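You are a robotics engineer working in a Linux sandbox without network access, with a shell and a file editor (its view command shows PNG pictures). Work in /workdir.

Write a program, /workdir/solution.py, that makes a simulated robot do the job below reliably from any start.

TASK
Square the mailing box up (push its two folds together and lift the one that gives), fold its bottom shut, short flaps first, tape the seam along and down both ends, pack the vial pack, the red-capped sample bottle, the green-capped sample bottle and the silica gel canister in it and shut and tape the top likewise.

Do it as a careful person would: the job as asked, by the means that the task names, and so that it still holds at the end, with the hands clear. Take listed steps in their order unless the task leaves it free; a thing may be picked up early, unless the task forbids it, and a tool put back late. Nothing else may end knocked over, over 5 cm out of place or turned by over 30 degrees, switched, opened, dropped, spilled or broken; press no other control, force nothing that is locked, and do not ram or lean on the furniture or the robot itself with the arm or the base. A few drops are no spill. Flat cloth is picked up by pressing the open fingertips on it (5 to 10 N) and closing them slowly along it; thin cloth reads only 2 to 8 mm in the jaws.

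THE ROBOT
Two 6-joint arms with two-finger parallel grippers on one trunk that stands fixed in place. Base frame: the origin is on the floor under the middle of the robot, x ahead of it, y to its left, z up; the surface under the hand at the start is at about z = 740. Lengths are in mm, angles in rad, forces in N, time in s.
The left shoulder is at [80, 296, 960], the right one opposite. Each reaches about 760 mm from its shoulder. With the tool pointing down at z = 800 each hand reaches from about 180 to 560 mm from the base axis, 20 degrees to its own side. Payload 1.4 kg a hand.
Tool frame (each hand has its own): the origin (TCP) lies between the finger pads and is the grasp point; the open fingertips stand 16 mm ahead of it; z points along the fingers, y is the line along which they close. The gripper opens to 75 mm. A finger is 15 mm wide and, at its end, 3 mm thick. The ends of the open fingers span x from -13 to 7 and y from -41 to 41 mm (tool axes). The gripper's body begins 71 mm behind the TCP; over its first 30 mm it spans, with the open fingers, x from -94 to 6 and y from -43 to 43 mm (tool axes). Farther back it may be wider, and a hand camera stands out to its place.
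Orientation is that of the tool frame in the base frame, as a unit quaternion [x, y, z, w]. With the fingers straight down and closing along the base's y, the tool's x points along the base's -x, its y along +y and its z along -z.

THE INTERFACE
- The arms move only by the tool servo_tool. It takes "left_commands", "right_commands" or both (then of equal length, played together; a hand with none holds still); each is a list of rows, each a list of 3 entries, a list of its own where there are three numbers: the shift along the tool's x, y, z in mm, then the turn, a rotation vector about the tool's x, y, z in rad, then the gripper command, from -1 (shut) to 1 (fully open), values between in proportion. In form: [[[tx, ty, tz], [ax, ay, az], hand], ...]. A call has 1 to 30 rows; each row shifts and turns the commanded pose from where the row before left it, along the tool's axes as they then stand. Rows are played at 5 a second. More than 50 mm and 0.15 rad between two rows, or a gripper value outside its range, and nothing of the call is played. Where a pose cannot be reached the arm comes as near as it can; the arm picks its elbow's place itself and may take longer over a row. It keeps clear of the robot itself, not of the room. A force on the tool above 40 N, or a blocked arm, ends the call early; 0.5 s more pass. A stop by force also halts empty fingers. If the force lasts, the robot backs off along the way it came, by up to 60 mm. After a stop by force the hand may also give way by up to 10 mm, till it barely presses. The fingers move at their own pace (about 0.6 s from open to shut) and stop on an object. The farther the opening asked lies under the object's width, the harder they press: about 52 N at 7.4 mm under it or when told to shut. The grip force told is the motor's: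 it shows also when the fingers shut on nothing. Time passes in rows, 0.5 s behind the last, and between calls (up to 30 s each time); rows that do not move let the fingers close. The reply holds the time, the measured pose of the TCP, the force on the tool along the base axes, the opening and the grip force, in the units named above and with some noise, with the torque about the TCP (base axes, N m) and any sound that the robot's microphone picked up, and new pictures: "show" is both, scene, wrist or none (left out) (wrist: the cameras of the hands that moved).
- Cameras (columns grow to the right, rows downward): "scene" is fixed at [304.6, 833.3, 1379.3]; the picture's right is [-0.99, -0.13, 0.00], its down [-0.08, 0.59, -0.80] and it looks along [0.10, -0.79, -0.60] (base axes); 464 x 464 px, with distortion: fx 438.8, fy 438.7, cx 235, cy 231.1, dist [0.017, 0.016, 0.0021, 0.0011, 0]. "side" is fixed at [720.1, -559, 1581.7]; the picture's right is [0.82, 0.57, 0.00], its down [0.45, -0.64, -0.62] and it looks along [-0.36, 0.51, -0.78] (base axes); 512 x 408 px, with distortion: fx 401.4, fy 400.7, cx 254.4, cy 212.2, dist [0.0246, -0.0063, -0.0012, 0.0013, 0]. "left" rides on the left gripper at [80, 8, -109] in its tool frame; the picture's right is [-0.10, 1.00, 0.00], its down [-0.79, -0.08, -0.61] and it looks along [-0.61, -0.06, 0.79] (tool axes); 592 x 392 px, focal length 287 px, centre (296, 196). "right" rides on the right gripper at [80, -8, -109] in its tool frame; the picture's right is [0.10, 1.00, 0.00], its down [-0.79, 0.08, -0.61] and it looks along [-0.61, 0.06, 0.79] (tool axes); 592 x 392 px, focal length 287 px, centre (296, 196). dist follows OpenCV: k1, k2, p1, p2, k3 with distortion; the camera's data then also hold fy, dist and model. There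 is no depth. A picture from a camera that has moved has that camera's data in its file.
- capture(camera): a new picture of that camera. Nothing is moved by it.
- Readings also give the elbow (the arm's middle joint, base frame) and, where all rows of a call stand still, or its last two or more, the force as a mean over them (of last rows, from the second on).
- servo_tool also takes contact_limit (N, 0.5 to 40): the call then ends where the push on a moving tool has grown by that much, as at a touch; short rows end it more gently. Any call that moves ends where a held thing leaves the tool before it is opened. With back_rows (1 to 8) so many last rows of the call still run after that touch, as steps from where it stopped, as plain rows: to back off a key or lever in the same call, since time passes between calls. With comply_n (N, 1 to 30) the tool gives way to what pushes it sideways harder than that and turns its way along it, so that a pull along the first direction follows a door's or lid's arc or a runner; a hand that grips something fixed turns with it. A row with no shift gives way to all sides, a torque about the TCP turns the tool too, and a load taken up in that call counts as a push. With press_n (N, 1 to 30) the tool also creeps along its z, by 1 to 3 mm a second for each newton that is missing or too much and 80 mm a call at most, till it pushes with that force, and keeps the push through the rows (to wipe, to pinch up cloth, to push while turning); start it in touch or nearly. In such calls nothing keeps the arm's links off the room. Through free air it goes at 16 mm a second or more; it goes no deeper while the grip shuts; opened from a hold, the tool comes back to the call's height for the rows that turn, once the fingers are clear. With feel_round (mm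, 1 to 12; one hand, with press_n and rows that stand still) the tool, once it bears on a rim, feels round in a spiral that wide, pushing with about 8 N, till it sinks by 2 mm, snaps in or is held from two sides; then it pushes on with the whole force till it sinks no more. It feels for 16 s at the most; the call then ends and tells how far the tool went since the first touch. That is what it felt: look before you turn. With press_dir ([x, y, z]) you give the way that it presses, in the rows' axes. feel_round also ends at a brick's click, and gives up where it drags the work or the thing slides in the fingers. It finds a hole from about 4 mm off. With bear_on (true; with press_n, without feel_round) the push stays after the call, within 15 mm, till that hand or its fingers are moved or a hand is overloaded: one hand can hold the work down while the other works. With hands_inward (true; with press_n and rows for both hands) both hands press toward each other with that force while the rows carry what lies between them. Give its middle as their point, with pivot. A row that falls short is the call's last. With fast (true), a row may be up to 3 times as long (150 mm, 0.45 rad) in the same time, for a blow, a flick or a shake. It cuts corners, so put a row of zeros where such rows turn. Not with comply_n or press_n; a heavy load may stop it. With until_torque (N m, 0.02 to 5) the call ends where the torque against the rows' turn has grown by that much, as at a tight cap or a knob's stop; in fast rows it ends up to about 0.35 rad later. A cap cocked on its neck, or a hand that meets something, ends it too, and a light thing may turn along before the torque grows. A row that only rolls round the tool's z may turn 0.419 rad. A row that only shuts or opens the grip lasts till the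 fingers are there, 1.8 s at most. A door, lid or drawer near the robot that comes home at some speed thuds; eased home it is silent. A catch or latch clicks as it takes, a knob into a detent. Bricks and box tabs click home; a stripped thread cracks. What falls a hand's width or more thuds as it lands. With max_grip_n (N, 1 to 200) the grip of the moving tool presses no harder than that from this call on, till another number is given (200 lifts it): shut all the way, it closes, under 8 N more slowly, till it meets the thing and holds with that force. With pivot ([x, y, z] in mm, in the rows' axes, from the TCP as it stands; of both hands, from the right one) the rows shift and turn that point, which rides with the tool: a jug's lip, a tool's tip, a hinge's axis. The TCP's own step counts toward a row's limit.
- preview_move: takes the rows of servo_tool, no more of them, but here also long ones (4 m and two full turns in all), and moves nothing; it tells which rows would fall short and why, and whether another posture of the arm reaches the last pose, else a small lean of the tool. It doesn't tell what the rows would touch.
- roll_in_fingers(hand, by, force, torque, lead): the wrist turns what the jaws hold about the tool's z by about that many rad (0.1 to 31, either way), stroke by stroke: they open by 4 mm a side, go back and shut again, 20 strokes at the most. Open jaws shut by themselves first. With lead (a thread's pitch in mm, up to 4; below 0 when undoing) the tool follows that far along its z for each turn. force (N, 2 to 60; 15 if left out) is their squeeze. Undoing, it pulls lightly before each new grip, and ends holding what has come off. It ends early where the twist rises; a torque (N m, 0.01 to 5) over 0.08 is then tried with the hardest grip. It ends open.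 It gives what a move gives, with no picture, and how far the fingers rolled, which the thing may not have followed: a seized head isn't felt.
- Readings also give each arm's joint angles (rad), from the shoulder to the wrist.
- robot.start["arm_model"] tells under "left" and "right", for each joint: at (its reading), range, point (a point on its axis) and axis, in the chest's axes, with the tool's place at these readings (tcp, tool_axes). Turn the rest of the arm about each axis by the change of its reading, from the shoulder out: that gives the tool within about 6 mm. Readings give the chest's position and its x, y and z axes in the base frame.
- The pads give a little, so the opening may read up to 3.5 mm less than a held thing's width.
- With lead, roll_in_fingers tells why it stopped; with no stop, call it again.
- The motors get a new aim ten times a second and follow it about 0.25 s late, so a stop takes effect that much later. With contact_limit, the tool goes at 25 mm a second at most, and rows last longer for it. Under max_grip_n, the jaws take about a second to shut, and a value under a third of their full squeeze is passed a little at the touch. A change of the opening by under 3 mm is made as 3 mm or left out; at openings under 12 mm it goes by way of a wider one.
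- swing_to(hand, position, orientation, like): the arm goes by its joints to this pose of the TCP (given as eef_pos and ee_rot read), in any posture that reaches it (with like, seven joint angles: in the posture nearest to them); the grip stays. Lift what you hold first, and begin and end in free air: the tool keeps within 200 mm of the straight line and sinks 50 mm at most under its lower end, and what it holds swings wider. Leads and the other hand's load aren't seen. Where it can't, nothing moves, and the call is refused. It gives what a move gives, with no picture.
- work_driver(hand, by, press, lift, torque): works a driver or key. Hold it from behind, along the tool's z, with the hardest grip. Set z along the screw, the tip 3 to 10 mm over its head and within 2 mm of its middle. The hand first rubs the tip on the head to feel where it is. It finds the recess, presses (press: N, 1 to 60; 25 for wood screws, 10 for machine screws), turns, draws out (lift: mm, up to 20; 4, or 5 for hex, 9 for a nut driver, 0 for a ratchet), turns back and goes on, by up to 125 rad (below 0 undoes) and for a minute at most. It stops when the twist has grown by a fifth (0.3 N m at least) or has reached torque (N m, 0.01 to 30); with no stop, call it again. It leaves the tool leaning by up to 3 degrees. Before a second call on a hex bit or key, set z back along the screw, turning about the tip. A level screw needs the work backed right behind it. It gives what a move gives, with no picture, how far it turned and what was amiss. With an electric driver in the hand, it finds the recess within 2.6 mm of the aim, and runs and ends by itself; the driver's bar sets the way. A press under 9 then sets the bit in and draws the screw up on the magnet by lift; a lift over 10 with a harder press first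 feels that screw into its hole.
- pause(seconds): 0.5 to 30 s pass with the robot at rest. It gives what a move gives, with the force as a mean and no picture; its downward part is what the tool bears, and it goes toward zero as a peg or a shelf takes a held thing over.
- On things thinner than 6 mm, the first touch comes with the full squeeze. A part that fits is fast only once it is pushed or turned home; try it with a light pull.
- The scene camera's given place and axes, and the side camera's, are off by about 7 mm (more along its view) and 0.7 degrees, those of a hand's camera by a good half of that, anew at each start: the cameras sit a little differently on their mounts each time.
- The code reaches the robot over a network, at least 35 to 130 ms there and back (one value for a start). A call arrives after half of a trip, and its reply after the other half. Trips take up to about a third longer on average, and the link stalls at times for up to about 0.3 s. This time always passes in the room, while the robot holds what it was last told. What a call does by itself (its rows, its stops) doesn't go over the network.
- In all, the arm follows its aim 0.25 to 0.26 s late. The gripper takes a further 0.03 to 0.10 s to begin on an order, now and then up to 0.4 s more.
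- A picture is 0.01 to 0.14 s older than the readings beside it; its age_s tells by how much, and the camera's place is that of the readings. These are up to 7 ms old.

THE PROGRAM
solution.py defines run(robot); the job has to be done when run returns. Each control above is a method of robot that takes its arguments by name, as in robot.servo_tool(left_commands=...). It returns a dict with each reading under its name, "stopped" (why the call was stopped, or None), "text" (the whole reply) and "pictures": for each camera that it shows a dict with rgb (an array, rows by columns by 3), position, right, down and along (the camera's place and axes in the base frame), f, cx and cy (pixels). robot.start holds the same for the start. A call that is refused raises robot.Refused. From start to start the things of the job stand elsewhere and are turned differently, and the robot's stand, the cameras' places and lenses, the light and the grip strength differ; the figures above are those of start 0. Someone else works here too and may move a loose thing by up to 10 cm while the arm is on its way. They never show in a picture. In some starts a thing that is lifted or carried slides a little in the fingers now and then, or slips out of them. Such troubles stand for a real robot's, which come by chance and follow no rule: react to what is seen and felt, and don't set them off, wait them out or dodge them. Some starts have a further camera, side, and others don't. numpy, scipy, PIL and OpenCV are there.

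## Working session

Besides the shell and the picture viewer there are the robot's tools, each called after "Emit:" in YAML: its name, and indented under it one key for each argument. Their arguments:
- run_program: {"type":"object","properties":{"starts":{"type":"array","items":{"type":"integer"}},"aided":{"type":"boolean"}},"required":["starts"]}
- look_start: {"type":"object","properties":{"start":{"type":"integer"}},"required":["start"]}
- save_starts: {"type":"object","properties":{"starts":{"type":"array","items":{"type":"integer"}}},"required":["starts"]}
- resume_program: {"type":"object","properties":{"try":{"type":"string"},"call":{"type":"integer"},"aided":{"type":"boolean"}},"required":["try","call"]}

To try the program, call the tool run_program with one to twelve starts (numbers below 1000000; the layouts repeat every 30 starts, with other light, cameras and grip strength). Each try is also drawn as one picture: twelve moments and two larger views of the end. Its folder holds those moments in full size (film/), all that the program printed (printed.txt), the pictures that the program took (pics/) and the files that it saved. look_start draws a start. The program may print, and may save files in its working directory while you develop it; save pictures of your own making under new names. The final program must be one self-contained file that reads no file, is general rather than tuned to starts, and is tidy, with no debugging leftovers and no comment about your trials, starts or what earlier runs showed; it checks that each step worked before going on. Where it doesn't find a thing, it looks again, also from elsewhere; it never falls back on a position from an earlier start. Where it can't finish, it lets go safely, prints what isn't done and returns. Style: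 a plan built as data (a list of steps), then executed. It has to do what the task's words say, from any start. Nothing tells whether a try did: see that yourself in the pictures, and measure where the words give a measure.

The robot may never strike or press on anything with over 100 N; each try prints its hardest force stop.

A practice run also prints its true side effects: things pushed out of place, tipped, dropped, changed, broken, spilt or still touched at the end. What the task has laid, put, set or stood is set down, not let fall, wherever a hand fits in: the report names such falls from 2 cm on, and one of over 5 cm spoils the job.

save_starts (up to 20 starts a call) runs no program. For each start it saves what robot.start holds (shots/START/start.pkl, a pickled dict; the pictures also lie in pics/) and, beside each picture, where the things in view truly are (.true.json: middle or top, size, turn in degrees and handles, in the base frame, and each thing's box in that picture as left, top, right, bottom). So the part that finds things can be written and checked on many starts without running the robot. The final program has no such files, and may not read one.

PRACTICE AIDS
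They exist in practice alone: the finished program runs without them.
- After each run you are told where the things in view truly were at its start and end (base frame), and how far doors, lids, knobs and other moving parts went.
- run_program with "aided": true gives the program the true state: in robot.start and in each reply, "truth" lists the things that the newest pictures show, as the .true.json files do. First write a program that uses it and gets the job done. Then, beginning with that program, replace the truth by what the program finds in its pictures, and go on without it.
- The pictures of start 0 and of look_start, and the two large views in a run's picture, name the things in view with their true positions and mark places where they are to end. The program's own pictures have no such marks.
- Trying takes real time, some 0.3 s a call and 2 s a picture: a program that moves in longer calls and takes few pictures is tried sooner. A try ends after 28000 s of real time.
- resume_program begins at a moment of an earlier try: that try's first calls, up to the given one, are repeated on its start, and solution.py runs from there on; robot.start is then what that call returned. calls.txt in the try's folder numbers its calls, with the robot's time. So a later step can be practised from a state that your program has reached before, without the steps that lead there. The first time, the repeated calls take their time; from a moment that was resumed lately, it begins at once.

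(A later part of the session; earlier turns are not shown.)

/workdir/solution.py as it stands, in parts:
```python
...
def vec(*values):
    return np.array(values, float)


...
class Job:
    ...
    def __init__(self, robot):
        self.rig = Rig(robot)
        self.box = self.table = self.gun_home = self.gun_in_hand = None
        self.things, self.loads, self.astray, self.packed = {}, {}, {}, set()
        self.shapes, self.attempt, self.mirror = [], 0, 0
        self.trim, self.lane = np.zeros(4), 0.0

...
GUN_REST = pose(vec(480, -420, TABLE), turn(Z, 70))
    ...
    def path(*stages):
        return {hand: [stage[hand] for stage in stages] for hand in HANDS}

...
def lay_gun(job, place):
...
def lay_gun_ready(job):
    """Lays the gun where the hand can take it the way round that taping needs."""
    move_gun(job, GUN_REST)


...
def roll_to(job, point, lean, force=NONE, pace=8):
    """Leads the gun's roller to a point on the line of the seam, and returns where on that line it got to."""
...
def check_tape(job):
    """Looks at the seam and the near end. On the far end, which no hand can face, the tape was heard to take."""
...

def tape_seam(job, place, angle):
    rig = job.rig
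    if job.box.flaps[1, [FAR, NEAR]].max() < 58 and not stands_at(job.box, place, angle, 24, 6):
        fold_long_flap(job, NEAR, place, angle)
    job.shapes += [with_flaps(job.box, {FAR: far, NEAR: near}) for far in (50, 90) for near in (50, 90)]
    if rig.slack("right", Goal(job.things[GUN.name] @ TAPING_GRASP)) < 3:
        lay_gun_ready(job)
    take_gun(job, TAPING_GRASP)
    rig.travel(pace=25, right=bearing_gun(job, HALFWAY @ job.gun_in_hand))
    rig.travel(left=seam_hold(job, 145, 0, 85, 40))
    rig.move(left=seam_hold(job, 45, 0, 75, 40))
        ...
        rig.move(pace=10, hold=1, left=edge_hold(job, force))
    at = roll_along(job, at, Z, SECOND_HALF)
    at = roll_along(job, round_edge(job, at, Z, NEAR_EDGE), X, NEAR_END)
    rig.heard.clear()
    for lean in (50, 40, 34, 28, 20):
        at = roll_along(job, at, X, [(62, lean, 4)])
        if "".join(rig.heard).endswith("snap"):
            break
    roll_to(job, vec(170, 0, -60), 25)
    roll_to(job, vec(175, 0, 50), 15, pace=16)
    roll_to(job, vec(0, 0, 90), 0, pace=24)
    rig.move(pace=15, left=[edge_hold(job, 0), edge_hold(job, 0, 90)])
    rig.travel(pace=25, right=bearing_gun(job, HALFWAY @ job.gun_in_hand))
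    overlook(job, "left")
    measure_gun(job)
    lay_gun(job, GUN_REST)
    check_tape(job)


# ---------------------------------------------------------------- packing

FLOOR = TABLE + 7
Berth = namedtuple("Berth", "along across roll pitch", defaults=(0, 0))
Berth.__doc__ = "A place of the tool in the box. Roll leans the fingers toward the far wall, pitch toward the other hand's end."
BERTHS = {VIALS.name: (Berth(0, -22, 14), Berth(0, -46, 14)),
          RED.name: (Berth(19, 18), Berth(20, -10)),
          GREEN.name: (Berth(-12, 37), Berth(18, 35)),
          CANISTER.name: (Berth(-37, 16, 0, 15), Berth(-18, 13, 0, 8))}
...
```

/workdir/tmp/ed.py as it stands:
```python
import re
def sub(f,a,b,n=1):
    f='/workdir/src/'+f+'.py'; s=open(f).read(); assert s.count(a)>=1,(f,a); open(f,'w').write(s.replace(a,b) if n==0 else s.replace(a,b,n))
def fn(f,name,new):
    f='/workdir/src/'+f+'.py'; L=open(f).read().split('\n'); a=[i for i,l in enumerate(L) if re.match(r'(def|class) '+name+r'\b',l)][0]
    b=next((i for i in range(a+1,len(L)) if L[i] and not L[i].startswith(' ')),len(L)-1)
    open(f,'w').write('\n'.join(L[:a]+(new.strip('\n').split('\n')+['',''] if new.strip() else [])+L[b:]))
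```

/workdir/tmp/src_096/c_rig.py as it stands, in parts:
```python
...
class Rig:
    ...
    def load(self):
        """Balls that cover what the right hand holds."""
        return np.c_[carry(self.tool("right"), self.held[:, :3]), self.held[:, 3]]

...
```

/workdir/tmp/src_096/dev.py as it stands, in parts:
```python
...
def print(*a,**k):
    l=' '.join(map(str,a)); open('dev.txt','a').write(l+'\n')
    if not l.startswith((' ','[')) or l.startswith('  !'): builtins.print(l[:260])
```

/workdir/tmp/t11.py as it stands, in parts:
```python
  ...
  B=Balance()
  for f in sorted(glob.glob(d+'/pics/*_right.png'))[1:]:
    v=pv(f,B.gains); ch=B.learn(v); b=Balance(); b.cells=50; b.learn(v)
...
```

View /workdir/tmp/m.png

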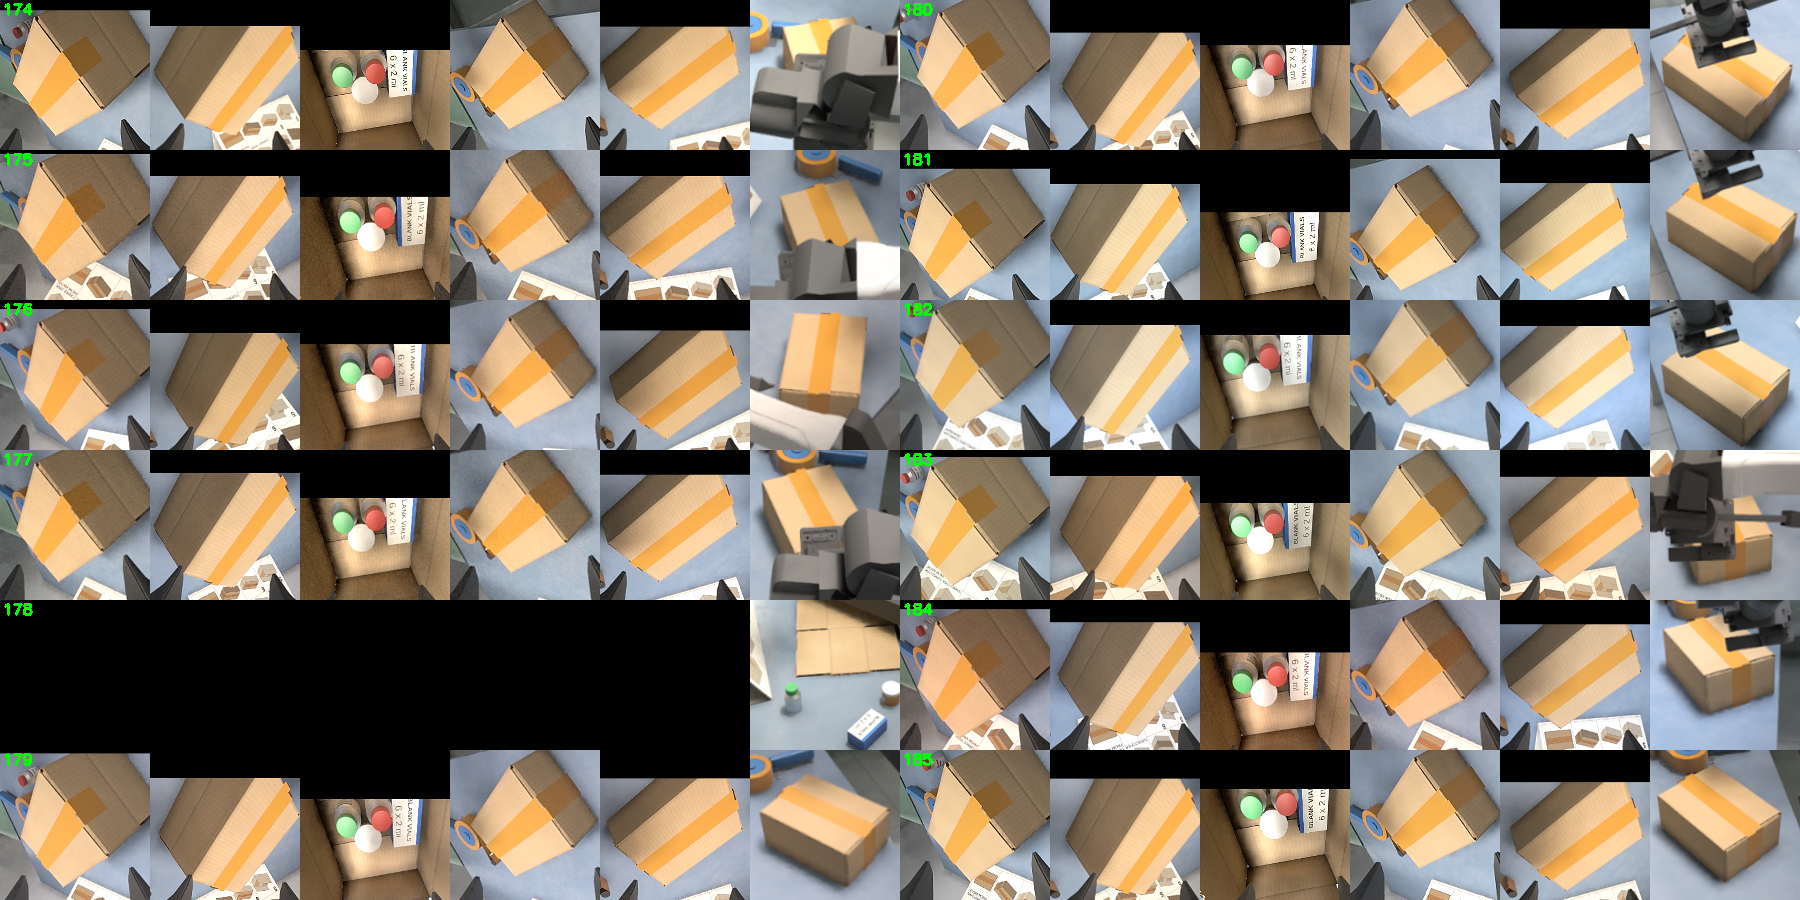

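```bash
cd /workdir && cat > tmp/t34.py <<'E'
import sys,glob,json,cv2,numpy as np
ims=[]
for s in sys.argv[1:]:
    d=glob.glob(f'/workdir/runs/{s.split(":")[0]}_start{s.split(":")[1]}')[0]
    for f in sorted(glob.glob(d+'/pics/*_right.png')):
        im=cv2.imread(f); b,g,r=im[30:90,150:440].reshape(-1,3).T.astype(float)+6
        if ((r>2.2*b)&(r>1.3*g)).mean()>.3 and (im[150:230,285:320,0]>im[150:230,285:320,2]*1.2).mean()>.15:
            c=json.load(open(f[:-4]+'.json')); im=cv2.resize(im,None,fx=.6,fy=.6); cv2.putText(im,f"{s} {f.split('/')[-1][:3]} {np.round(c['position'])}",(3,228),0,.45,(0,255,255),1); ims.append(im)
h,w=ims[0].shape[:2]; W=np.zeros((h*((len(ims)+4)//5),w*5,3),np.uint8)
for k,i in enumerate(ims): W[k//5*h:k//5*h+h,k%5*w:k%5*w+w]=i
cv2.imwrite('/workdir/tmp/m.png',W)
E
python3 tmp/t34.py 096:176 096:181; sed -n 60,100p src/d_vision.py
```

```text
class Balance:
    """The gains that take one camera's colour cast out, judged by the picture that had most of the blue table in it."""
    TABLE_BLUE = 0.21

    def __init__(self):
        self.cells, self.gains = 300, np.ones(3, np.float32)

    def learn(self, view):
        """Returns whether the gains have changed."""
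        laid, seen = Chart.lay(view, view.raw, TABLE)
        cool, verdant = hues(laid[seen & Chart.MIDDLE])
        table = (verdant < 0.05 + 0.1 * cool) & (cool > -0.3)
        if table.any():
            table &= np.abs(cool - np.percentile(cool[table], 70)) < 0.2
        if table.sum() <= self.cells:
            return False
        cast = np.median(cool[table]) - self.TABLE_BLUE
        gains = np.exp([cast / 2, -np.median(verdant[table]), -cast / 2], dtype=np.float32)
        self.cells, self.gains = table.sum(), gains / gains.min()
        return True


class View:
    """One picture. `reading` is the pose read for the hand that carries the camera, if one does."""

    def __init__(self, name, picture, reading, balls, gains):
        self.name, self.reading, self.balls, self.rgb = name, reading, balls, picture["rgb"]
        self.focal = vec(picture["f"], picture.get("fy") or picture["f"])
        self.centre = vec(picture["cx"], picture["cy"])
        self.dist = np.zeros(5) if picture.get("dist") is None else np.array(picture["dist"], float)
        self.given = self.frame = camera_pose(picture)
        self.masks = None
        self.size = vec(*self.rgb.shape[1::-1])
        self.raw = cv2.GaussianBlur(self.rgb.astype(np.float32), (0, 0), 0.7)
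        self.colour = np.minimum(self.raw * gains, 255)
        red, green, blue = np.moveaxis(self.colour + 6, 2, 0)
        self.warmth = red - blue
        warm = (red > 1.3 * blue) & (red > green) | (red > 258) & (blue < 220)
        self.tan = (warm & (red < 2.1 * green) & (green > 1.08 * blue)).astype(np.float32)
        self.free = np.ones(self.rgb.shape[:2], np.float32)
```

View /workdir/tmp/m.png

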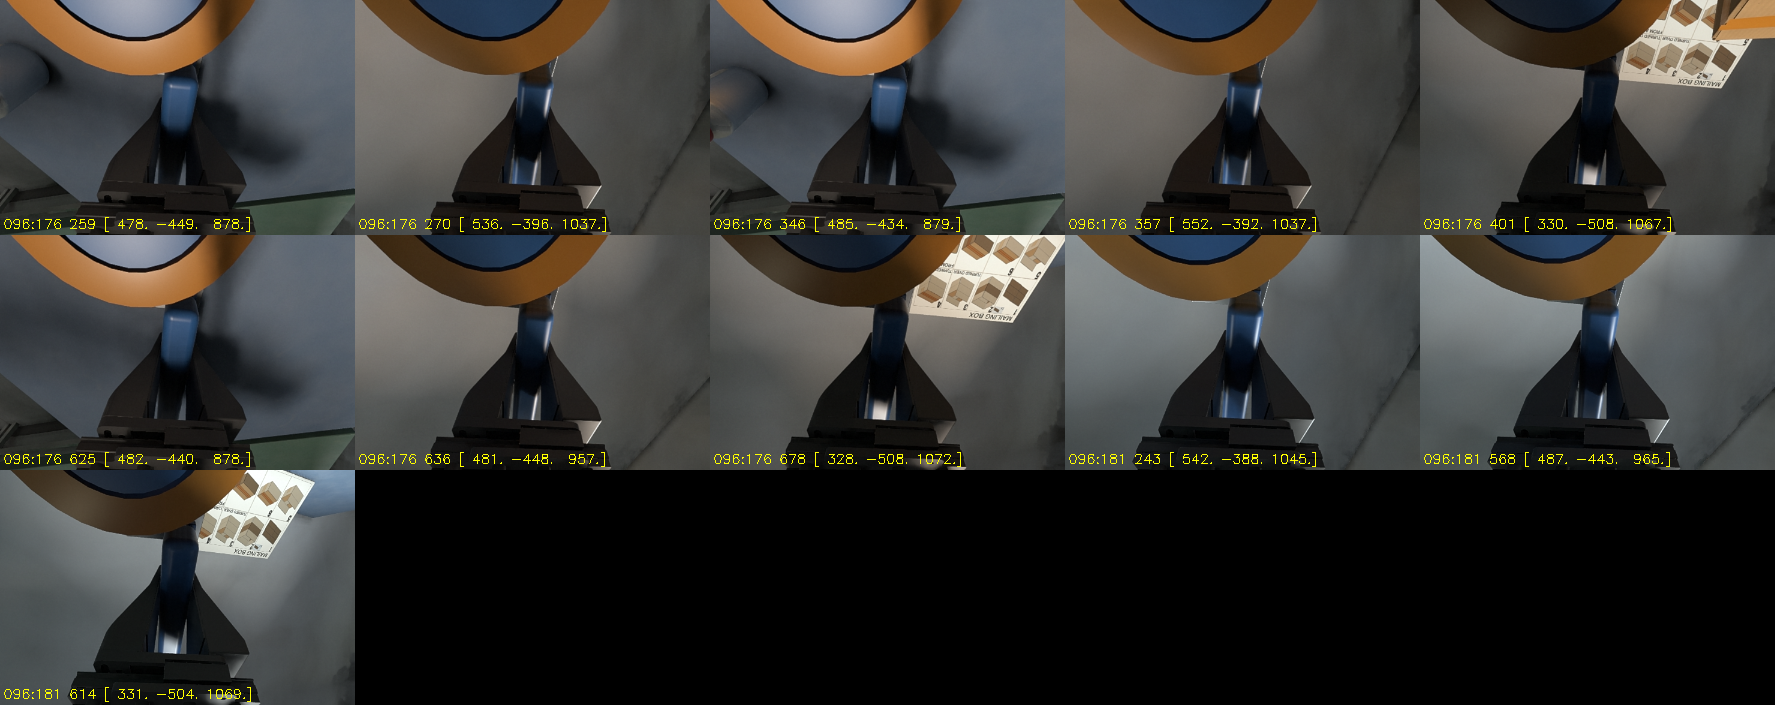

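```bash
cd /workdir && ls runs/096_start176/pics/*.png | xargs -n1 basename | awk -F_ '$1>255 && $1<350' | tr '\n' ' '; echo; ls runs/096_start181/pics/*.png | xargs -n1 basename | awk -F_ '$1>495' | tr '\n' ' '; grep -n "def find_edges" -A24 src/d_vision.py
```

```text
259_right.png 270_right.png 272_left.png 315_right.png 331_left.png 333_right.png 336_right.png 338_right.png 341_right.png 346_right.png 
499_side.png 500_scene.png 501_right.png 508_left.png 511_right.png 516_right.png 527_right.png 542_side.png 543_left.png 546_right.png 548_right.png 550_right.png 553_right.png 558_right.png 568_right.png 570_left.png 614_right.png 624_left.png 625_side.png 626_right.png 630_right.png 644_right.png 173:    def find_edges(self, pixels, normals, reach):
174-        """How far along each normal the card ends; nan where it does not."""
175-        steps = np.arange(-reach - 3, reach + 4.0)
176-        line = pixels[:, None] + normals[:, None] * steps[:, None]
177-        warmth, tan, free = (self.sample(image, line) for image in (self.warmth, self.tan, self.free))
178-        drop = warmth[:, :-2] - warmth[:, 2:]
179-        before, peak, after = drop[:, 1:-3], drop[:, 2:-2], drop[:, 3:-1]
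180-        inside = np.maximum(tan[:, :-6], tan[:, 1:-5]) > 0.5
181-        fits = (peak >= before) & (peak > after) & (peak > 6) & inside & (tan[:, 6:] < 0.5) & (free[:, 6:] > 0.99)
182-        score = fits * np.sqrt(np.abs(peak)) / (1 + (2 * steps[3:-3] / reach) ** 2)
183-        rows, best = np.arange(len(pixels)), score.argmax(1)
184-        a, b, c = before[rows, best], peak[rows, best], after[rows, best]
185-        return np.where(fits[rows, best], steps[3:-3][best] + (c - a) / (2 * (2 * b - a - c) + 1e-6), np.nan)
186-
187-
188-Fit = namedtuple("Fit", "box share counts doubt errors spread")
189-Fit.__doc__ = "The fitted box, the share of its outline that was found, each view's (found, visible) points, and the spreads."
190-
191-
192-class Eyes:
193-    """Fits the box's outline to pictures, and with it the errors of both arms and of all cameras."""
194-    SLOTS = {"left": slice(0, 18), "right": slice(18, 36), "scene": slice(36, 42), "side": slice(42, 48)}
195-    ARM_SPREAD = [1.5, 2, 2, 2.5, 2.5, 1.5] + [8, 6, 5, 0.8, 0.8, 0.3] + [3, 3, 3, 0.35, 0.35, 0.35]
196-    CAMERA_SPREAD = [7, 7, 12, 0.7, 0.7, 0.7]
197-    WOBBLE = vec(0.6, 0.6, 0.6, 0.12, 0.12, 0.12)
```

```bash
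cd /workdir && python3 - <<'E'
import cv2,glob,numpy as np
fs=['096_start176/pics/315_right','096_start176/pics/331_left','096_start176/pics/341_right','096_start181/pics/516_right','096_start181/pics/527_right','096_start181/pics/553_right']
ims=[cv2.imread('/workdir/runs/'+f+'.png') for f in fs]
for i,f in zip(ims,fs): cv2.putText(i,f[4:],(5,380),0,.6,(0,255,255),2)
cv2.imwrite('/workdir/tmp/m.png',cv2.resize(np.vstack([np.hstack(ims[:3]),np.hstack(ims[3:])]),None,fx=.85,fy=.85))
E
```

```text
(no output)
```

View /workdir/tmp/m.png

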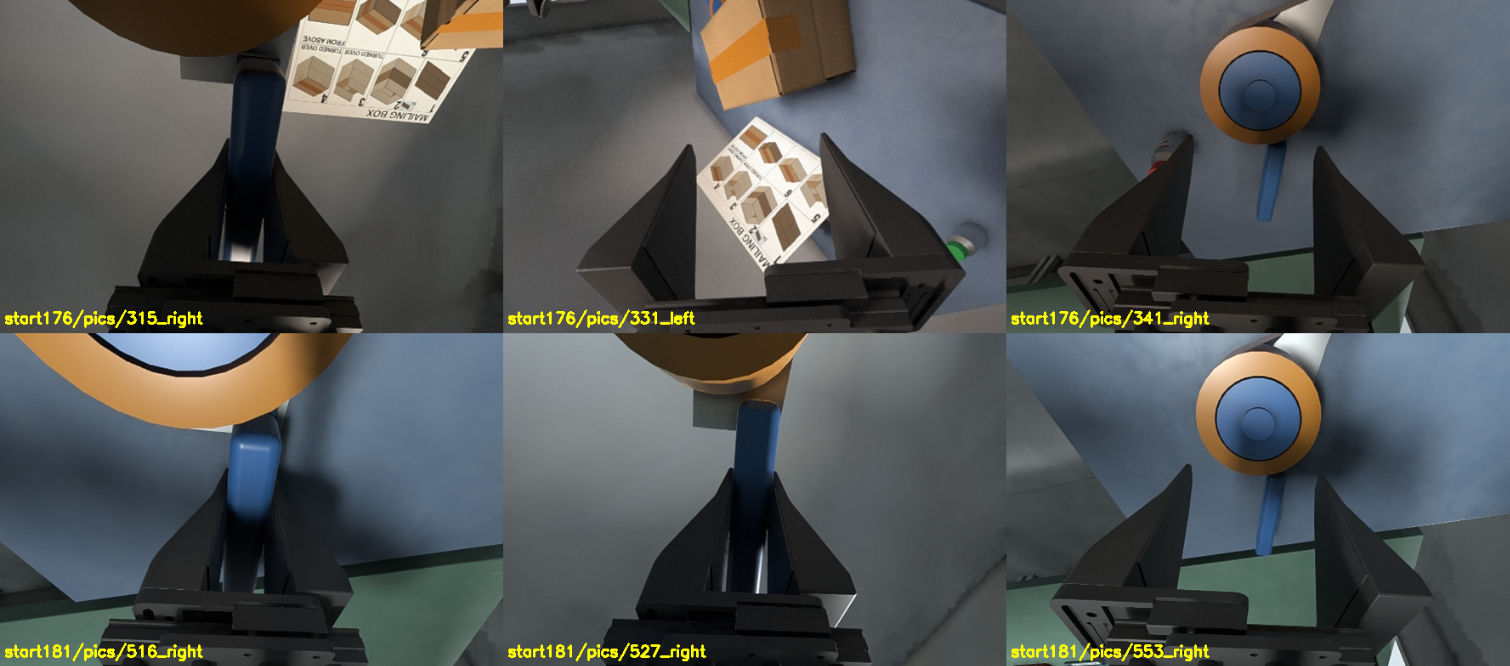

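```bash
cd /workdir && cat > tmp/e1.py <<'E'
import sys; sys.path.insert(0,'/workdir/tmp')
from ed import *
sub('j_tape','''def tape_seam(job, place, angle):
    rig = job.rig
''','''def lay_strip(job, place, angle):
    """The left hand holds the flaps down while the right rolls one strip over the box, cuts it and lays the gun down again."""
    rig = job.rig
''')
sub('j_tape','''    roll_to(job, vec(170, 0, -60), 25)
''','''    job.strip_to_check = True
    roll_to(job, vec(170, 0, -60), 25)
''')
sub('j_tape','''    lay_gun(job, GUN_REST)
    check_tape(job)
''','''    lay_gun(job, GUN_REST)


def tape_seam(job, place, angle):
    """A strip that was finished before the last try went wrong is kept, if it passes the check."""
    if job.strip_to_check:
        lay_gun_ready(job)
    else:
        lay_strip(job, place, angle)
    job.strip_to_check = False
    check_tape(job)
''')
sub('f_job','self.trim, self.lane = np.zeros(4), 0.0','self.trim, self.lane, self.strip_to_check = np.zeros(4), 0.0, False')
E
python3 tmp/e1.py; diff -r tmp/src_096 src; ./bd final; python3 -c "
import sys; sys.path.insert(0,'/workdir'); import solution; print(len(solution.PLAN))"; sed -n 1,30p solution.py; awk 'length>150' solution.py | wc -l; grep -n -i -E "start [0-9]|trial|run [0-9]|debug|layout|open\(|pickle|truth" solution.py
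```

```text
diff -r tmp/src_096/f_job.py src/f_job.py
19c19
<         self.trim, self.lane = np.zeros(4), 0.0
---
>         self.trim, self.lane, self.strip_to_check = np.zeros(4), 0.0, False
diff -r tmp/src_096/j_tape.py src/j_tape.py
264c264,265
< def tape_seam(job, place, angle):
---
> def lay_strip(job, place, angle):
>     """The left hand holds the flaps down while the right rolls one strip over the box, cuts it and lays the gun down again."""
308a310
>     job.strip_to_check = True
316a319,327
> 
> 
> def tape_seam(job, place, angle):
>     """A strip that was finished before the last try went wrong is kept, if it passes the check."""
>     if job.strip_to_check:
>         lay_gun_ready(job)
>     else:
>         lay_strip(job, place, angle)
>     job.strip_to_check = False
24
"""Set up a mailing box, tape its bottom, pack four things into it, and shut and tape its top.

Lengths are in mm, forces in N and angles in degrees; joint angles alone are in rad. Poses are 4 x 4 matrices.
"""
import re
from collections import namedtuple
from contextlib import suppress
from dataclasses import dataclass, field, replace

import cv2
import numpy as np
from scipy.spatial.transform import Rotation

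TABLE = 740.0
HANDS = ("left", "right")
SIDE = {"left": 1, "right": -1}
X, Y, Z = np.eye(3)


class Trouble(Exception):
    """A step did not work."""


# ---------------------------------------------------------------- geometry

def vec(*values):
    return np.array(values, float)


def sin(angle):
1
```

Emit:
run_program:
  starts: [176,186,187,188,189,190,191,192,193,194,195,196]

```text
start 176: the program ran to its end; ended at 1184 s after 577 calls; force stops 0; side effects: none; picture: runs/097_start176/film.png
truly, at the start (base frame, mm): mailing box middle [502.0, -148.0, 742.0], turned -82.0 degrees; vial pack middle [540.0, 140.0, 759.0], turned -32.0 degrees; mailing box inside top [458.0, -154.0, 828.0], turned -82.0 degrees; red-capped sample bottle middle [297.0, -369.0, 775.0], turned -127.0 degrees; green-capped sample bottle middle [582.0, 48.0, 775.0], turned 75.0 degrees; silica gel canister middle [456.0, 276.0, 761.0], turned -167.0 degrees; mailing box front bottom flap middle [409.0, -161.0, 742.0], turned to 0.0 degrees (shut 90.0, open 0.0); mailing box left bottom flap middle [408.0, -126.0, 749.0], turned to 0.0 degrees (shut 90.0, open 0.0); mailing box back bottom flap middle [434.0, -329.0, 752.0], turned to 0.0 degrees (shut 90.0, open 0.0); mailing box left wall middle [497.0, -113.0, 749.0], turned to 2.0 degrees (shut 90.0, open 0.0); mailing box back wall middle [527.0, -316.0, 752.0], turned to 178.0 degrees (shut 90.0, open 0.0); mailing box left top flap middle [586.0, -100.0, 749.0], turned to 0.0 degrees (shut 90.0, open 0.0); mailing box front top flap middle [595.0, -134.0, 742.0], turned to 0.0 degrees (shut 90.0, open 0.0); mailing box back top flap middle [620.0, -302.0, 752.0], turned to 0.0 degrees (shut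 90.0, open 0.0)
truly, at the end (base frame, mm): mailing box middle [490.0, -94.0, 792.0], turned -59.0 degrees; vial pack middle [463.0, -117.0, 764.0], turned -59.0 degrees; red-capped sample bottle middle [412.0, -124.0, 778.0], turned 8.0 degrees; green-capped sample bottle middle [380.0, -147.0, 778.0], turned 76.0 degrees; silica gel canister middle [421.0, -168.0, 767.0], turned 125.0 degrees; mailing box back top flap middle [382.0, -166.0, 843.0], turned to 89.9 degrees (shut 90.0, open 0.0); mailing box right top flap middle [457.0, -209.0, 839.0], turned to 90.6 degrees (shut 90.0, open 0.0); mailing box back wall middle [345.0, -189.0, 792.0], turned to 92.2 degrees (shut 90.0, open 0.0); mailing box front top flap middle [453.0, -116.0, 843.0], turned to 90.3 degrees (shut 90.0, open 0.0); mailing box left top flap middle [378.0, -73.0, 837.0], turned to 93.1 degrees (shut 90.0, open 0.0); mailing box right wall middle [480.0, -246.0, 792.0], turned to 87.8 degrees (shut 90.0, open 0.0); mailing box back bottom flap middle [382.0, -166.0, 742.0], turned to 90.0 degrees (shut 90.0, open 0.0); mailing box left wall middle [354.0, -37.0, 792.0], turned to 87.8 degrees (shut 90.0, open 0.0); mailing box right bottom flap middle [457.0, -209.0, 745.0], turned to 89.7 degrees (shut 90.0, open 0.0); mailing box left bottom flap middle [378.0, -73.0, 745.0], turned to 89.7 degrees (shut 90.0, open 0.0); mailing box front bottom flap middle [453.0, -116.0, 742.0], turned to 90.0 degrees (shut 90.0, open 0.0)
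truly, parts that move: mailing box front bottom flap turns from 90 (shut) to 0 (open) degrees: 0 at the start, -0.4 to 90.3 on the way, 90 at the end; mailing box left bottom flap turns from 90 (shut) to 0 (open) degrees: 0 at the start, 0 to 150.3 on the way, 89.7 at the end; mailing box back bottom flap turns from 90 (shut) to 0 (open) degrees: 0 at the start, -16 to 90.3 on the way, 90 at the end; mailing box left wall turns from 90 (shut) to 0 (open) degrees: 2 at the start, 2 to 135 on the way, 87.8 at the end; mailing box back wall turns from 90 (shut) to 0 (open) degrees: 178 at the start, 45 to 178 on the way, 92.2 at the end; mailing box left top flap turns from 90 (shut) to 0 (open) degrees: 0 at the start, -0.9 to 153.2 on the way, 93.1 at the end; mailing box front top flap turns from 90 (shut) to 0 (open) degrees: 0 at the start, -16.3 to 90.4 on the way, 90.3 at the end; mailing box back top flap turns from 90 (shut) to 0 (open) degrees: 0 at the start, 0 to 90.3 on the way, 89.9 at the end
The box is packed, shut and taped.

start 186: the program ran to its end; ended at 924 s after 510 calls; force stops 0; side effects: post done was dropped, not set down; post gel was dropped, not set down; green-capped sample bottle was let fall 15 cm into its place; silica gel canister was let fall 7 cm into its place; picture: runs/097_start186/film.png
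truly, at the start (base frame, mm): mailing box middle [460.0, 105.0, 742.0], turned -90.0 degrees; vial pack middle [339.0, 398.0, 759.0], turned 92.0 degrees; mailing box inside top [415.0, 105.0, 828.0], turned -90.0 degrees; red-capped sample bottle middle [452.0, -242.0, 775.0], turned -43.0 degrees; green-capped sample bottle middle [435.0, 372.0, 775.0], turned 134.0 degrees; silica gel canister middle [583.0, 292.0, 761.0], turned -120.0 degrees; mailing box back bottom flap middle [366.0, -65.0, 752.0], turned to 0.0 degrees (shut 90.0, open 0.0); mailing box right bottom flap middle [370.0, -100.0, 745.0], turned to -0.0 degrees (shut 90.0, open 0.0); mailing box left bottom flap middle [370.0, 140.0, 749.0], turned to 0.0 degrees (shut 90.0, open 0.0); mailing box front bottom flap middle [366.0, 105.0, 742.0], turned to 0.0 degrees (shut 90.0, open 0.0); mailing box back wall middle [460.0, -65.0, 752.0], turned to 178.0 degrees (shut 90.0, open 0.0); mailing box left wall middle [460.0, 140.0, 749.0], turned to 2.0 degrees (shut 90.0, open 0.0); mailing box right wall middle [460.0, -100.0, 745.0], turned to 2.0 degrees (shut 90.0, open 0.0); mailing box left top flap middle [550.0, 140.0, 749.0], turned to 0.0 degrees (shut 90.0, open 0.0); mailing box back top flap middle [554.0, -65.0, 752.0], turned to 0.0 degrees (shut 90.0, open 0.0); mailing box right top flap middle [550.0, -100.0, 745.0], turned to -0.0 degrees (shut 90.0, open 0.0)
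truly, at the end (base frame, mm): mailing box middle [496.0, 17.0, 792.0], turned -71.0 degrees; vial pack middle [463.0, 9.0, 765.0], turned -70.0 degrees; red-capped sample bottle middle [419.0, 3.0, 779.0], turned 62.0 degrees; green-capped sample bottle middle [384.0, -16.0, 779.0], turned 51.0 degrees; silica gel canister middle [420.0, -44.0, 767.0], turned 52.0 degrees; mailing box left top flap middle [375.0, 101.0, 882.0], turned to 0.3 degrees (shut 90.0, open 0.0); mailing box back top flap middle [334.0, -46.0, 886.0], turned to 0.7 degrees (shut 90.0, open 0.0); mailing box right top flap middle [455.0, -129.0, 882.0], turned to -0.0 degrees (shut 90.0, open 0.0); mailing box left wall middle [375.0, 101.0, 792.0], turned to 87.8 degrees (shut 90.0, open 0.0); mailing box right wall middle [455.0, -129.0, 792.0], turned to 87.8 degrees (shut 90.0, open 0.0); mailing box front top flap middle [498.0, 18.0, 886.0], turned to -2.9 degrees (shut 90.0, open 0.0); mailing box back wall middle [334.0, -46.0, 792.0], turned to 92.2 degrees (shut 90.0, open 0.0); mailing box left bottom flap middle [390.0, 61.0, 746.0], turned to 89.9 degrees (shut 90.0, open 0.0); mailing box right bottom flap middle [439.0, -89.0, 746.0], turned to 89.9 degrees (shut 90.0, open 0.0); mailing box back bottom flap middle [375.0, -32.0, 742.0], turned to 90.1 degrees (shut 90.0, open 0.0); blue tape gun middle [480.0, -465.0, 769.0], turned 70.0 degrees
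truly, parts that move: mailing box back bottom flap turns from 90 (shut) to 0 (open) degrees: 0 at the start, -15.2 to 90.3 on the way, 90.1 at the end; mailing box right bottom flap turns from 90 (shut) to 0 (open) degrees: -0 at the start, -0 to 152.6 on the way, 89.9 at the end; mailing box left bottom flap turns from 90 (shut) to 0 (open) degrees: 0 at the start, 0 to 156.6 on the way, 89.9 at the end; mailing box front bottom flap turns from 90 (shut) to 0 (open) degrees: 0 at the start, 0 to 90.4 on the way, 90.2 at the end; mailing box back wall turns from 90 (shut) to 0 (open) degrees: 178 at the start, 45 to 178 on the way, 92.2 at the end; mailing box left wall turns from 90 (shut) to 0 (open) degrees: 2 at the start, 2 to 135 on the way, 87.8 at the end; mailing box right wall turns from 90 (shut) to 0 (open) degrees: 2 at the start, 2 to 135 on the way, 87.8 at the end; mailing box left top flap turns from 90 (shut) to 0 (open) degrees: 0 at the start, 0 to 0.4 on the way, 0.3 at the end
pack the silica gel canister: the silica gel canister is not to be seen in the box
pack the silica gel canister: the silica gel canister is not in sight
pack the silica gel canister: there is no way to set the silica gel canister aside
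pack the silica gel canister: there is no way to set the silica gel canister aside
pack the silica gel canister: there is no way to set the silica gel canister aside
pack the silica gel canister: there is no way to set the silica gel canister aside
pack the silica gel canister: there is no way to set the silica gel canister aside
Not done: pack the silica gel canister; top: fold the short flaps; top: fold the far long flap; top: fold the near long flap; top: tape the seam; put the tape gun back

start 187: the program ran to its end; ended at 1166 s after 597 calls; force stops 0; side effects: none; picture: runs/097_start187/film.png
truly, at the start (base frame, mm): mailing box middle [460.0, 5.0, 742.0], turned -90.0 degrees; vial pack middle [518.0, 297.0, 759.0], turned -129.0 degrees; mailing box inside top [415.0, 5.0, 828.0], turned -90.0 degrees; red-capped sample bottle middle [343.0, -321.0, 775.0], turned -113.0 degrees; green-capped sample bottle middle [592.0, 208.0, 775.0], turned 61.0 degrees; silica gel canister middle [486.0, 182.0, 761.0], turned -143.0 degrees; mailing box back bottom flap middle [366.0, -165.0, 752.0], turned to 0.0 degrees (shut 90.0, open 0.0); mailing box front bottom flap middle [366.0, 5.0, 742.0], turned to 0.0 degrees (shut 90.0, open 0.0); mailing box back wall middle [460.0, -165.0, 752.0], turned to 178.0 degrees (shut 90.0, open 0.0); mailing box left bottom flap middle [370.0, 40.0, 749.0], turned to 0.0 degrees (shut 90.0, open 0.0); mailing box right wall middle [460.0, -200.0, 745.0], turned to 2.0 degrees (shut 90.0, open 0.0); mailing box left wall middle [460.0, 40.0, 749.0], turned to 2.0 degrees (shut 90.0, open 0.0); mailing box back top flap middle [554.0, -165.0, 752.0], turned to 0.0 degrees (shut 90.0, open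 0.0); mailing box right top flap middle [550.0, -200.0, 745.0], turned to -0.0 degrees (shut 90.0, open 0.0); mailing box front top flap middle [554.0, 5.0, 742.0], turned to 0.0 degrees (shut 90.0, open 0.0); mailing box left top flap middle [550.0, 40.0, 749.0], turned to 0.0 degrees (shut 90.0, open 0.0)
truly, at the end (base frame, mm): mailing box middle [487.0, -100.0, 792.0], turned -61.0 degrees; mailing box back top flap middle [376.0, -169.0, 843.0], turned to 90.0 degrees (shut 90.0, open 0.0); mailing box right top flap middle [450.0, -214.0, 838.0], turned to 92.1 degrees (shut 90.0, open 0.0); mailing box back wall middle [338.0, -190.0, 792.0], turned to 92.2 degrees (shut 90.0, open 0.0); mailing box front top flap middle [449.0, -121.0, 843.0], turned to 90.3 degrees (shut 90.0, open 0.0); mailing box left top flap middle [376.0, -75.0, 837.0], turned to 92.9 degrees (shut 90.0, open 0.0); mailing box right wall middle [472.0, -251.0, 792.0], turned to 87.8 degrees (shut 90.0, open 0.0); mailing box left wall middle [353.0, -38.0, 792.0], turned to 87.8 degrees (shut 90.0, open 0.0); blue tape gun middle [476.0, -457.0, 769.0], turned 2.0 degrees
truly, parts that move: mailing box back bottom flap turns from 90 (shut) to 0 (open) degrees: 0 at the start, -15.2 to 90.3 on the way, 89.9 at the end; mailing box front bottom flap turns from 90 (shut) to 0 (open) degrees: 0 at the start, -0.9 to 90.3 on the way, 89.9 at the end; mailing box back wall turns from 90 (shut) to 0 (open) degrees: 178 at the start, 45 to 178 on the way, 92.2 at the end; mailing box left bottom flap turns from 90 (shut) to 0 (open) degrees: 0 at the start, 0 to 153.2 on the way, 89.7 at the end; mailing box right wall turns from 90 (shut) to 0 (open) degrees: 2 at the start, 2 to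 135 on the way, 87.8 at the end; mailing box left wall turns from 90 (shut) to 0 (open) degrees: 2 at the start, 2 to 135 on the way, 87.8 at the end; mailing box back top flap turns from 90 (shut) to 0 (open) degrees: 0 at the start, -0.1 to 90.3 on the way, 90 at the end; mailing box right top flap turns from 90 (shut) to 0 (open) degrees: -0 at the start, -0 to 151.7 on the way, 92.1 at the end
pack the red-capped sample bottle: the fingers do not hold the red-capped sample bottle
The box is packed, shut and taped.

start 188: the program ran to its end; ended at 1165 s after 552 calls; force stops 0; side effects: none; picture: runs/097_start188/film.png
truly, at the start (base frame, mm): mailing box middle [510.0, 55.0, 742.0], turned -90.0 degrees; vial pack middle [381.0, 356.0, 759.0], turned 120.0 degrees; mailing box inside top [465.0, 55.0, 828.0], turned -90.0 degrees; red-capped sample bottle middle [465.0, -274.0, 775.0], turned 35.0 degrees; green-capped sample bottle middle [647.0, 266.0, 775.0], turned -54.0 degrees; silica gel canister middle [466.0, 230.0, 761.0], turned -140.0 degrees; mailing box back bottom flap middle [416.0, -115.0, 752.0], turned to 0.0 degrees (shut 90.0, open 0.0); mailing box front bottom flap middle [416.0, 55.0, 742.0], turned to 0.0 degrees (shut 90.0, open 0.0); mailing box left bottom flap middle [420.0, 90.0, 749.0], turned to 0.0 degrees (shut 90.0, open 0.0); mailing box back wall middle [510.0, -115.0, 752.0], turned to 178.0 degrees (shut 90.0, open 0.0); mailing box left wall middle [510.0, 90.0, 749.0], turned to 2.0 degrees (shut 90.0, open 0.0); mailing box back top flap middle [604.0, -115.0, 752.0], turned to 0.0 degrees (shut 90.0, open 0.0); mailing box front top flap middle [604.0, 55.0, 742.0], turned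 to 0.0 degrees (shut 90.0, open 0.0); mailing box left top flap middle [600.0, 90.0, 749.0], turned to 0.0 degrees (shut 90.0, open 0.0)
truly, at the end (base frame, mm): mailing box middle [493.0, -95.0, 792.0], turned -60.0 degrees; vial pack middle [466.0, -114.0, 766.0], turned 120.0 degrees; green-capped sample bottle middle [381.0, -144.0, 778.0], turned -105.0 degrees; silica gel canister middle [422.0, -162.0, 766.0], turned 174.0 degrees; mailing box back top flap middle [383.0, -164.0, 843.0], turned to 89.9 degrees (shut 90.0, open 0.0); mailing box right top flap middle [457.0, -209.0, 838.0], turned to 91.9 degrees (shut 90.0, open 0.0); mailing box back wall middle [346.0, -186.0, 792.0], turned to 92.0 degrees (shut 90.0, open 0.0); mailing box front top flap middle [456.0, -116.0, 843.0], turned to 90.4 degrees (shut 90.0, open 0.0); mailing box left top flap middle [381.0, -71.0, 835.0], turned to 95.2 degrees (shut 90.0, open 0.0); mailing box right wall middle [480.0, -246.0, 792.0], turned to 88.0 degrees (shut 90.0, open 0.0); mailing box back bottom flap middle [383.0, -164.0, 742.0], turned to 90.0 degrees (shut 90.0, open 0.0); mailing box left wall middle [359.0, -35.0, 792.0], turned to 88.0 degrees (shut 90.0, open 0.0); mailing box right bottom flap middle [457.0, -209.0, 745.0], turned to 89.7 degrees (shut 90.0, open 0.0); mailing box left bottom flap middle [382.0, -71.0, 745.0], turned to 89.7 degrees (shut 90.0, open 0.0); mailing box front bottom flap middle [456.0, -116.0, 742.0], turned to 90.0 degrees (shut 90.0, open 0.0); blue tape gun middle [525.0, -407.0, 769.0], turned 2.0 degrees
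truly, parts that move: mailing box back bottom flap turns from 90 (shut) to 0 (open) degrees: 0 at the start, -15.3 to 90.3 on the way, 90 at the end; mailing box front bottom flap turns from 90 (shut) to 0 (open) degrees: 0 at the start, -2.5 to 90.4 on the way, 90 at the end; mailing box left bottom flap turns from 90 (shut) to 0 (open) degrees: 0 at the start, 0 to 157.8 on the way, 89.7 at the end; mailing box back wall turns from 90 (shut) to 0 (open) degrees: 178 at the start, 45 to 178 on the way, 92 at the end; mailing box left wall turns from 90 (shut) to 0 (open) degrees: 2 at the start, 2 to 135 on the way, 88 at the end; mailing box back top flap turns from 90 (shut) to 0 (open) degrees: 0 at the start, 0 to 90.3 on the way, 89.9 at the end; mailing box front top flap turns from 90 (shut) to 0 (open) degrees: 0 at the start, -16 to 90.4 on the way, 90.4 at the end; mailing box left top flap turns from 90 (shut) to 0 (open) degrees: 0 at the start, 0 to 156.6 on the way, 95.2 at the end
The box is packed, shut and taped.

start 189: the program ran to its end; ended at 1265 s after 631 calls; force stops 0; side effects: none; picture: runs/097_start189/film.png
truly, at the start (base frame, mm): mailing box middle [361.0, 100.0, 742.0], turned -74.0 degrees; vial pack middle [440.0, 321.0, 759.0], turned 20.0 degrees; mailing box inside top [318.0, 87.0, 828.0], turned -74.0 degrees; red-capped sample bottle middle [315.0, -251.0, 775.0], turned 160.0 degrees; green-capped sample bottle middle [551.0, 281.0, 775.0], turned 3.0 degrees; silica gel canister middle [327.0, 369.0, 761.0], turned -86.0 degrees; mailing box back bottom flap middle [317.0, -89.0, 752.0], turned to 0.0 degrees (shut 90.0, open 0.0); mailing box front bottom flap middle [271.0, 74.0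, 742.0], turned to 0.0 degrees (shut 90.0, open 0.0); mailing box right bottom flap middle [331.0, -122.0, 745.0], turned to -0.0 degrees (shut 90.0, open 0.0); mailing box left bottom flap middle [265.0, 109.0, 749.0], turned to 0.0 degrees (shut 90.0, open 0.0); mailing box back wall middle [407.0, -64.0, 752.0], turned to 178.0 degrees (shut 90.0, open 0.0); mailing box right wall middle [417.0, -98.0, 745.0], turned to 2.0 degrees (shut 90.0, open 0.0); mailing box left wall middle [351.0, 133.0, 749.0], turned to 2.0 degrees (shut 90.0, open 0.0); mailing box left top flap middle [438.0, 158.0, 749.0], turned to 0.0 degrees (shut 90.0, open 0.0); mailing box back top flap middle [498.0, -38.0, 752.0], turned to 0.0 degrees (shut 90.0, open 0.0); mailing box front top flap middle [451.0, 125.0, 742.0], turned to 0.0 degrees (shut 90.0, open 0.0)
truly, at the end (base frame, mm): mailing box middle [488.0, -97.0, 792.0], turned -60.0 degrees; vial pack middle [459.0, -115.0, 766.0], turned -60.0 degrees; red-capped sample bottle middle [415.0, -123.0, 780.0], turned -46.0 degrees; silica gel canister middle [412.0, -168.0, 766.0], turned -158.0 degrees; mailing box back top flap middle [378.0, -167.0, 843.0], turned to 90.1 degrees (shut 90.0, open 0.0); mailing box right top flap middle [452.0, -212.0, 836.0], turned to 94.1 degrees (shut 90.0, open 0.0); mailing box back wall middle [341.0, -188.0, 792.0], turned to 92.2 degrees (shut 90.0, open 0.0); mailing box front top flap middle [451.0, -118.0, 843.0], turned to 90.4 degrees (shut 90.0, open 0.0); mailing box left top flap middle [377.0, -73.0, 835.0], turned to 95.8 degrees (shut 90.0, open 0.0); mailing box right wall middle [475.0, -248.0, 792.0], turned to 87.8 degrees (shut 90.0, open 0.0); mailing box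 left wall middle [354.0, -37.0, 792.0], turned to 87.8 degrees (shut 90.0, open 0.0); blue tape gun middle [448.0, -451.0, 769.0], turned 2.0 degrees
truly, parts that move: mailing box back bottom flap turns from 90 (shut) to 0 (open) degrees: 0 at the start, -15.8 to 90.3 on the way, 90 at the end; mailing box front bottom flap turns from 90 (shut) to 0 (open) degrees: 0 at the start, -1.5 to 90.4 on the way, 90 at the end; mailing box right bottom flap turns from 90 (shut) to 0 (open) degrees: -0 at the start, -0 to 152.6 on the way, 89.7 at the end; mailing box left bottom flap turns from 90 (shut) to 0 (open) degrees: 0 at the start, 0 to 154.9 on the way, 89.7 at the end; mailing box back wall turns from 90 (shut) to 0 (open) degrees: 178 at the start, 45 to 178 on the way, 92.2 at the end; mailing box right wall turns from 90 (shut) to 0 (open) degrees: 2 at the start, 2 to 135 on the way, 87.8 at the end; mailing box left wall turns from 90 (shut) to 0 (open) degrees: 2 at the start, 2 to 135 on the way, 87.8 at the end; mailing box left top flap turns from 90 (shut) to 0 (open) degrees: 0 at the start, 0 to 157.5 on the way, 95.8 at the end
make room: red-capped sample bottle: a move was cut short (stopped in row 5 (right hand): the held thing left the tool; the commanded pose is now the measured one)
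make room: green-capped sample bottle: a move was cut short (stopped in row 5 (left hand): the held thing left the tool; the commanded pose is now the measured one)
The box is packed, shut and taped.

start 190: the program ran to its end; ended at 1150 s after 584 calls; force stops 0; side effects: none; picture: runs/097_start190/film.png
truly, at the start (base frame, mm): mailing box middle [386.0, -4.0, 742.0], turned -99.0 degrees; vial pack middle [318.0, 232.0, 759.0], turned 128.0 degrees; mailing box inside top [342.0, 2.0, 828.0], turned -99.0 degrees; red-capped sample bottle middle [398.0, -347.0, 775.0], turned 50.0 degrees; green-capped sample bottle middle [461.0, 167.0, 775.0], turned -106.0 degrees; silica gel canister middle [531.0, 186.0, 761.0], turned 92.0 degrees; mailing box back bottom flap middle [267.0, -158.0, 752.0], turned to 0.0 degrees (shut 90.0, open 0.0); mailing box back wall middle [360.0, -172.0, 752.0], turned to 178.0 degrees (shut 90.0, open 0.0); mailing box right bottom flap middle [265.0, -193.0, 745.0], turned to -0.0 degrees (shut 90.0, open 0.0); mailing box right wall middle [354.0, -207.0, 745.0], turned to 2.0 degrees (shut 90.0, open 0.0); mailing box back top flap middle [452.0, -187.0, 752.0], turned to 0.0 degrees (shut 90.0, open 0.0); mailing box front bottom flap middle [293.0, 10.0, 742.0], turned to 0.0 degrees (shut 90.0, open 0.0); mailing box right top flap middle [443.0, -221.0, 745.0], turned to -0.0 degrees (shut 90.0, open 0.0); mailing box left bottom flap middle [302.0, 44.0, 749.0], turned to 0.0 degrees (shut 90.0, open 0.0); mailing box left wall middle [391.0, 30.0, 749.0], turned to 2.0 degrees (shut 90.0, open 0.0); mailing box front top flap middle [479.0, -19.0, 742.0], turned to 0.0 degrees (shut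 90.0, open 0.0)
truly, at the end (base frame, mm): mailing box middle [495.0, -95.0, 792.0], turned -60.0 degrees; mailing box back top flap middle [386.0, -166.0, 843.0], turned to 89.9 degrees (shut 90.0, open 0.0); mailing box right top flap middle [460.0, -210.0, 838.0], turned to 91.0 degrees (shut 90.0, open 0.0); mailing box back wall middle [348.0, -188.0, 792.0], turned to 92.2 degrees (shut 90.0, open 0.0); mailing box front top flap middle [458.0, -116.0, 843.0], turned to 90.4 degrees (shut 90.0, open 0.0); mailing box left top flap middle [383.0, -72.0, 836.0], turned to 94.7 degrees (shut 90.0, open 0.0); mailing box right wall middle [483.0, -246.0, 792.0], turned to 87.8 degrees (shut 90.0, open 0.0); mailing box left wall middle [360.0, -36.0, 792.0], turned to 87.8 degrees (shut 90.0, open 0.0); blue tape gun middle [446.0, -488.0, 769.0], turned 1.0 degrees
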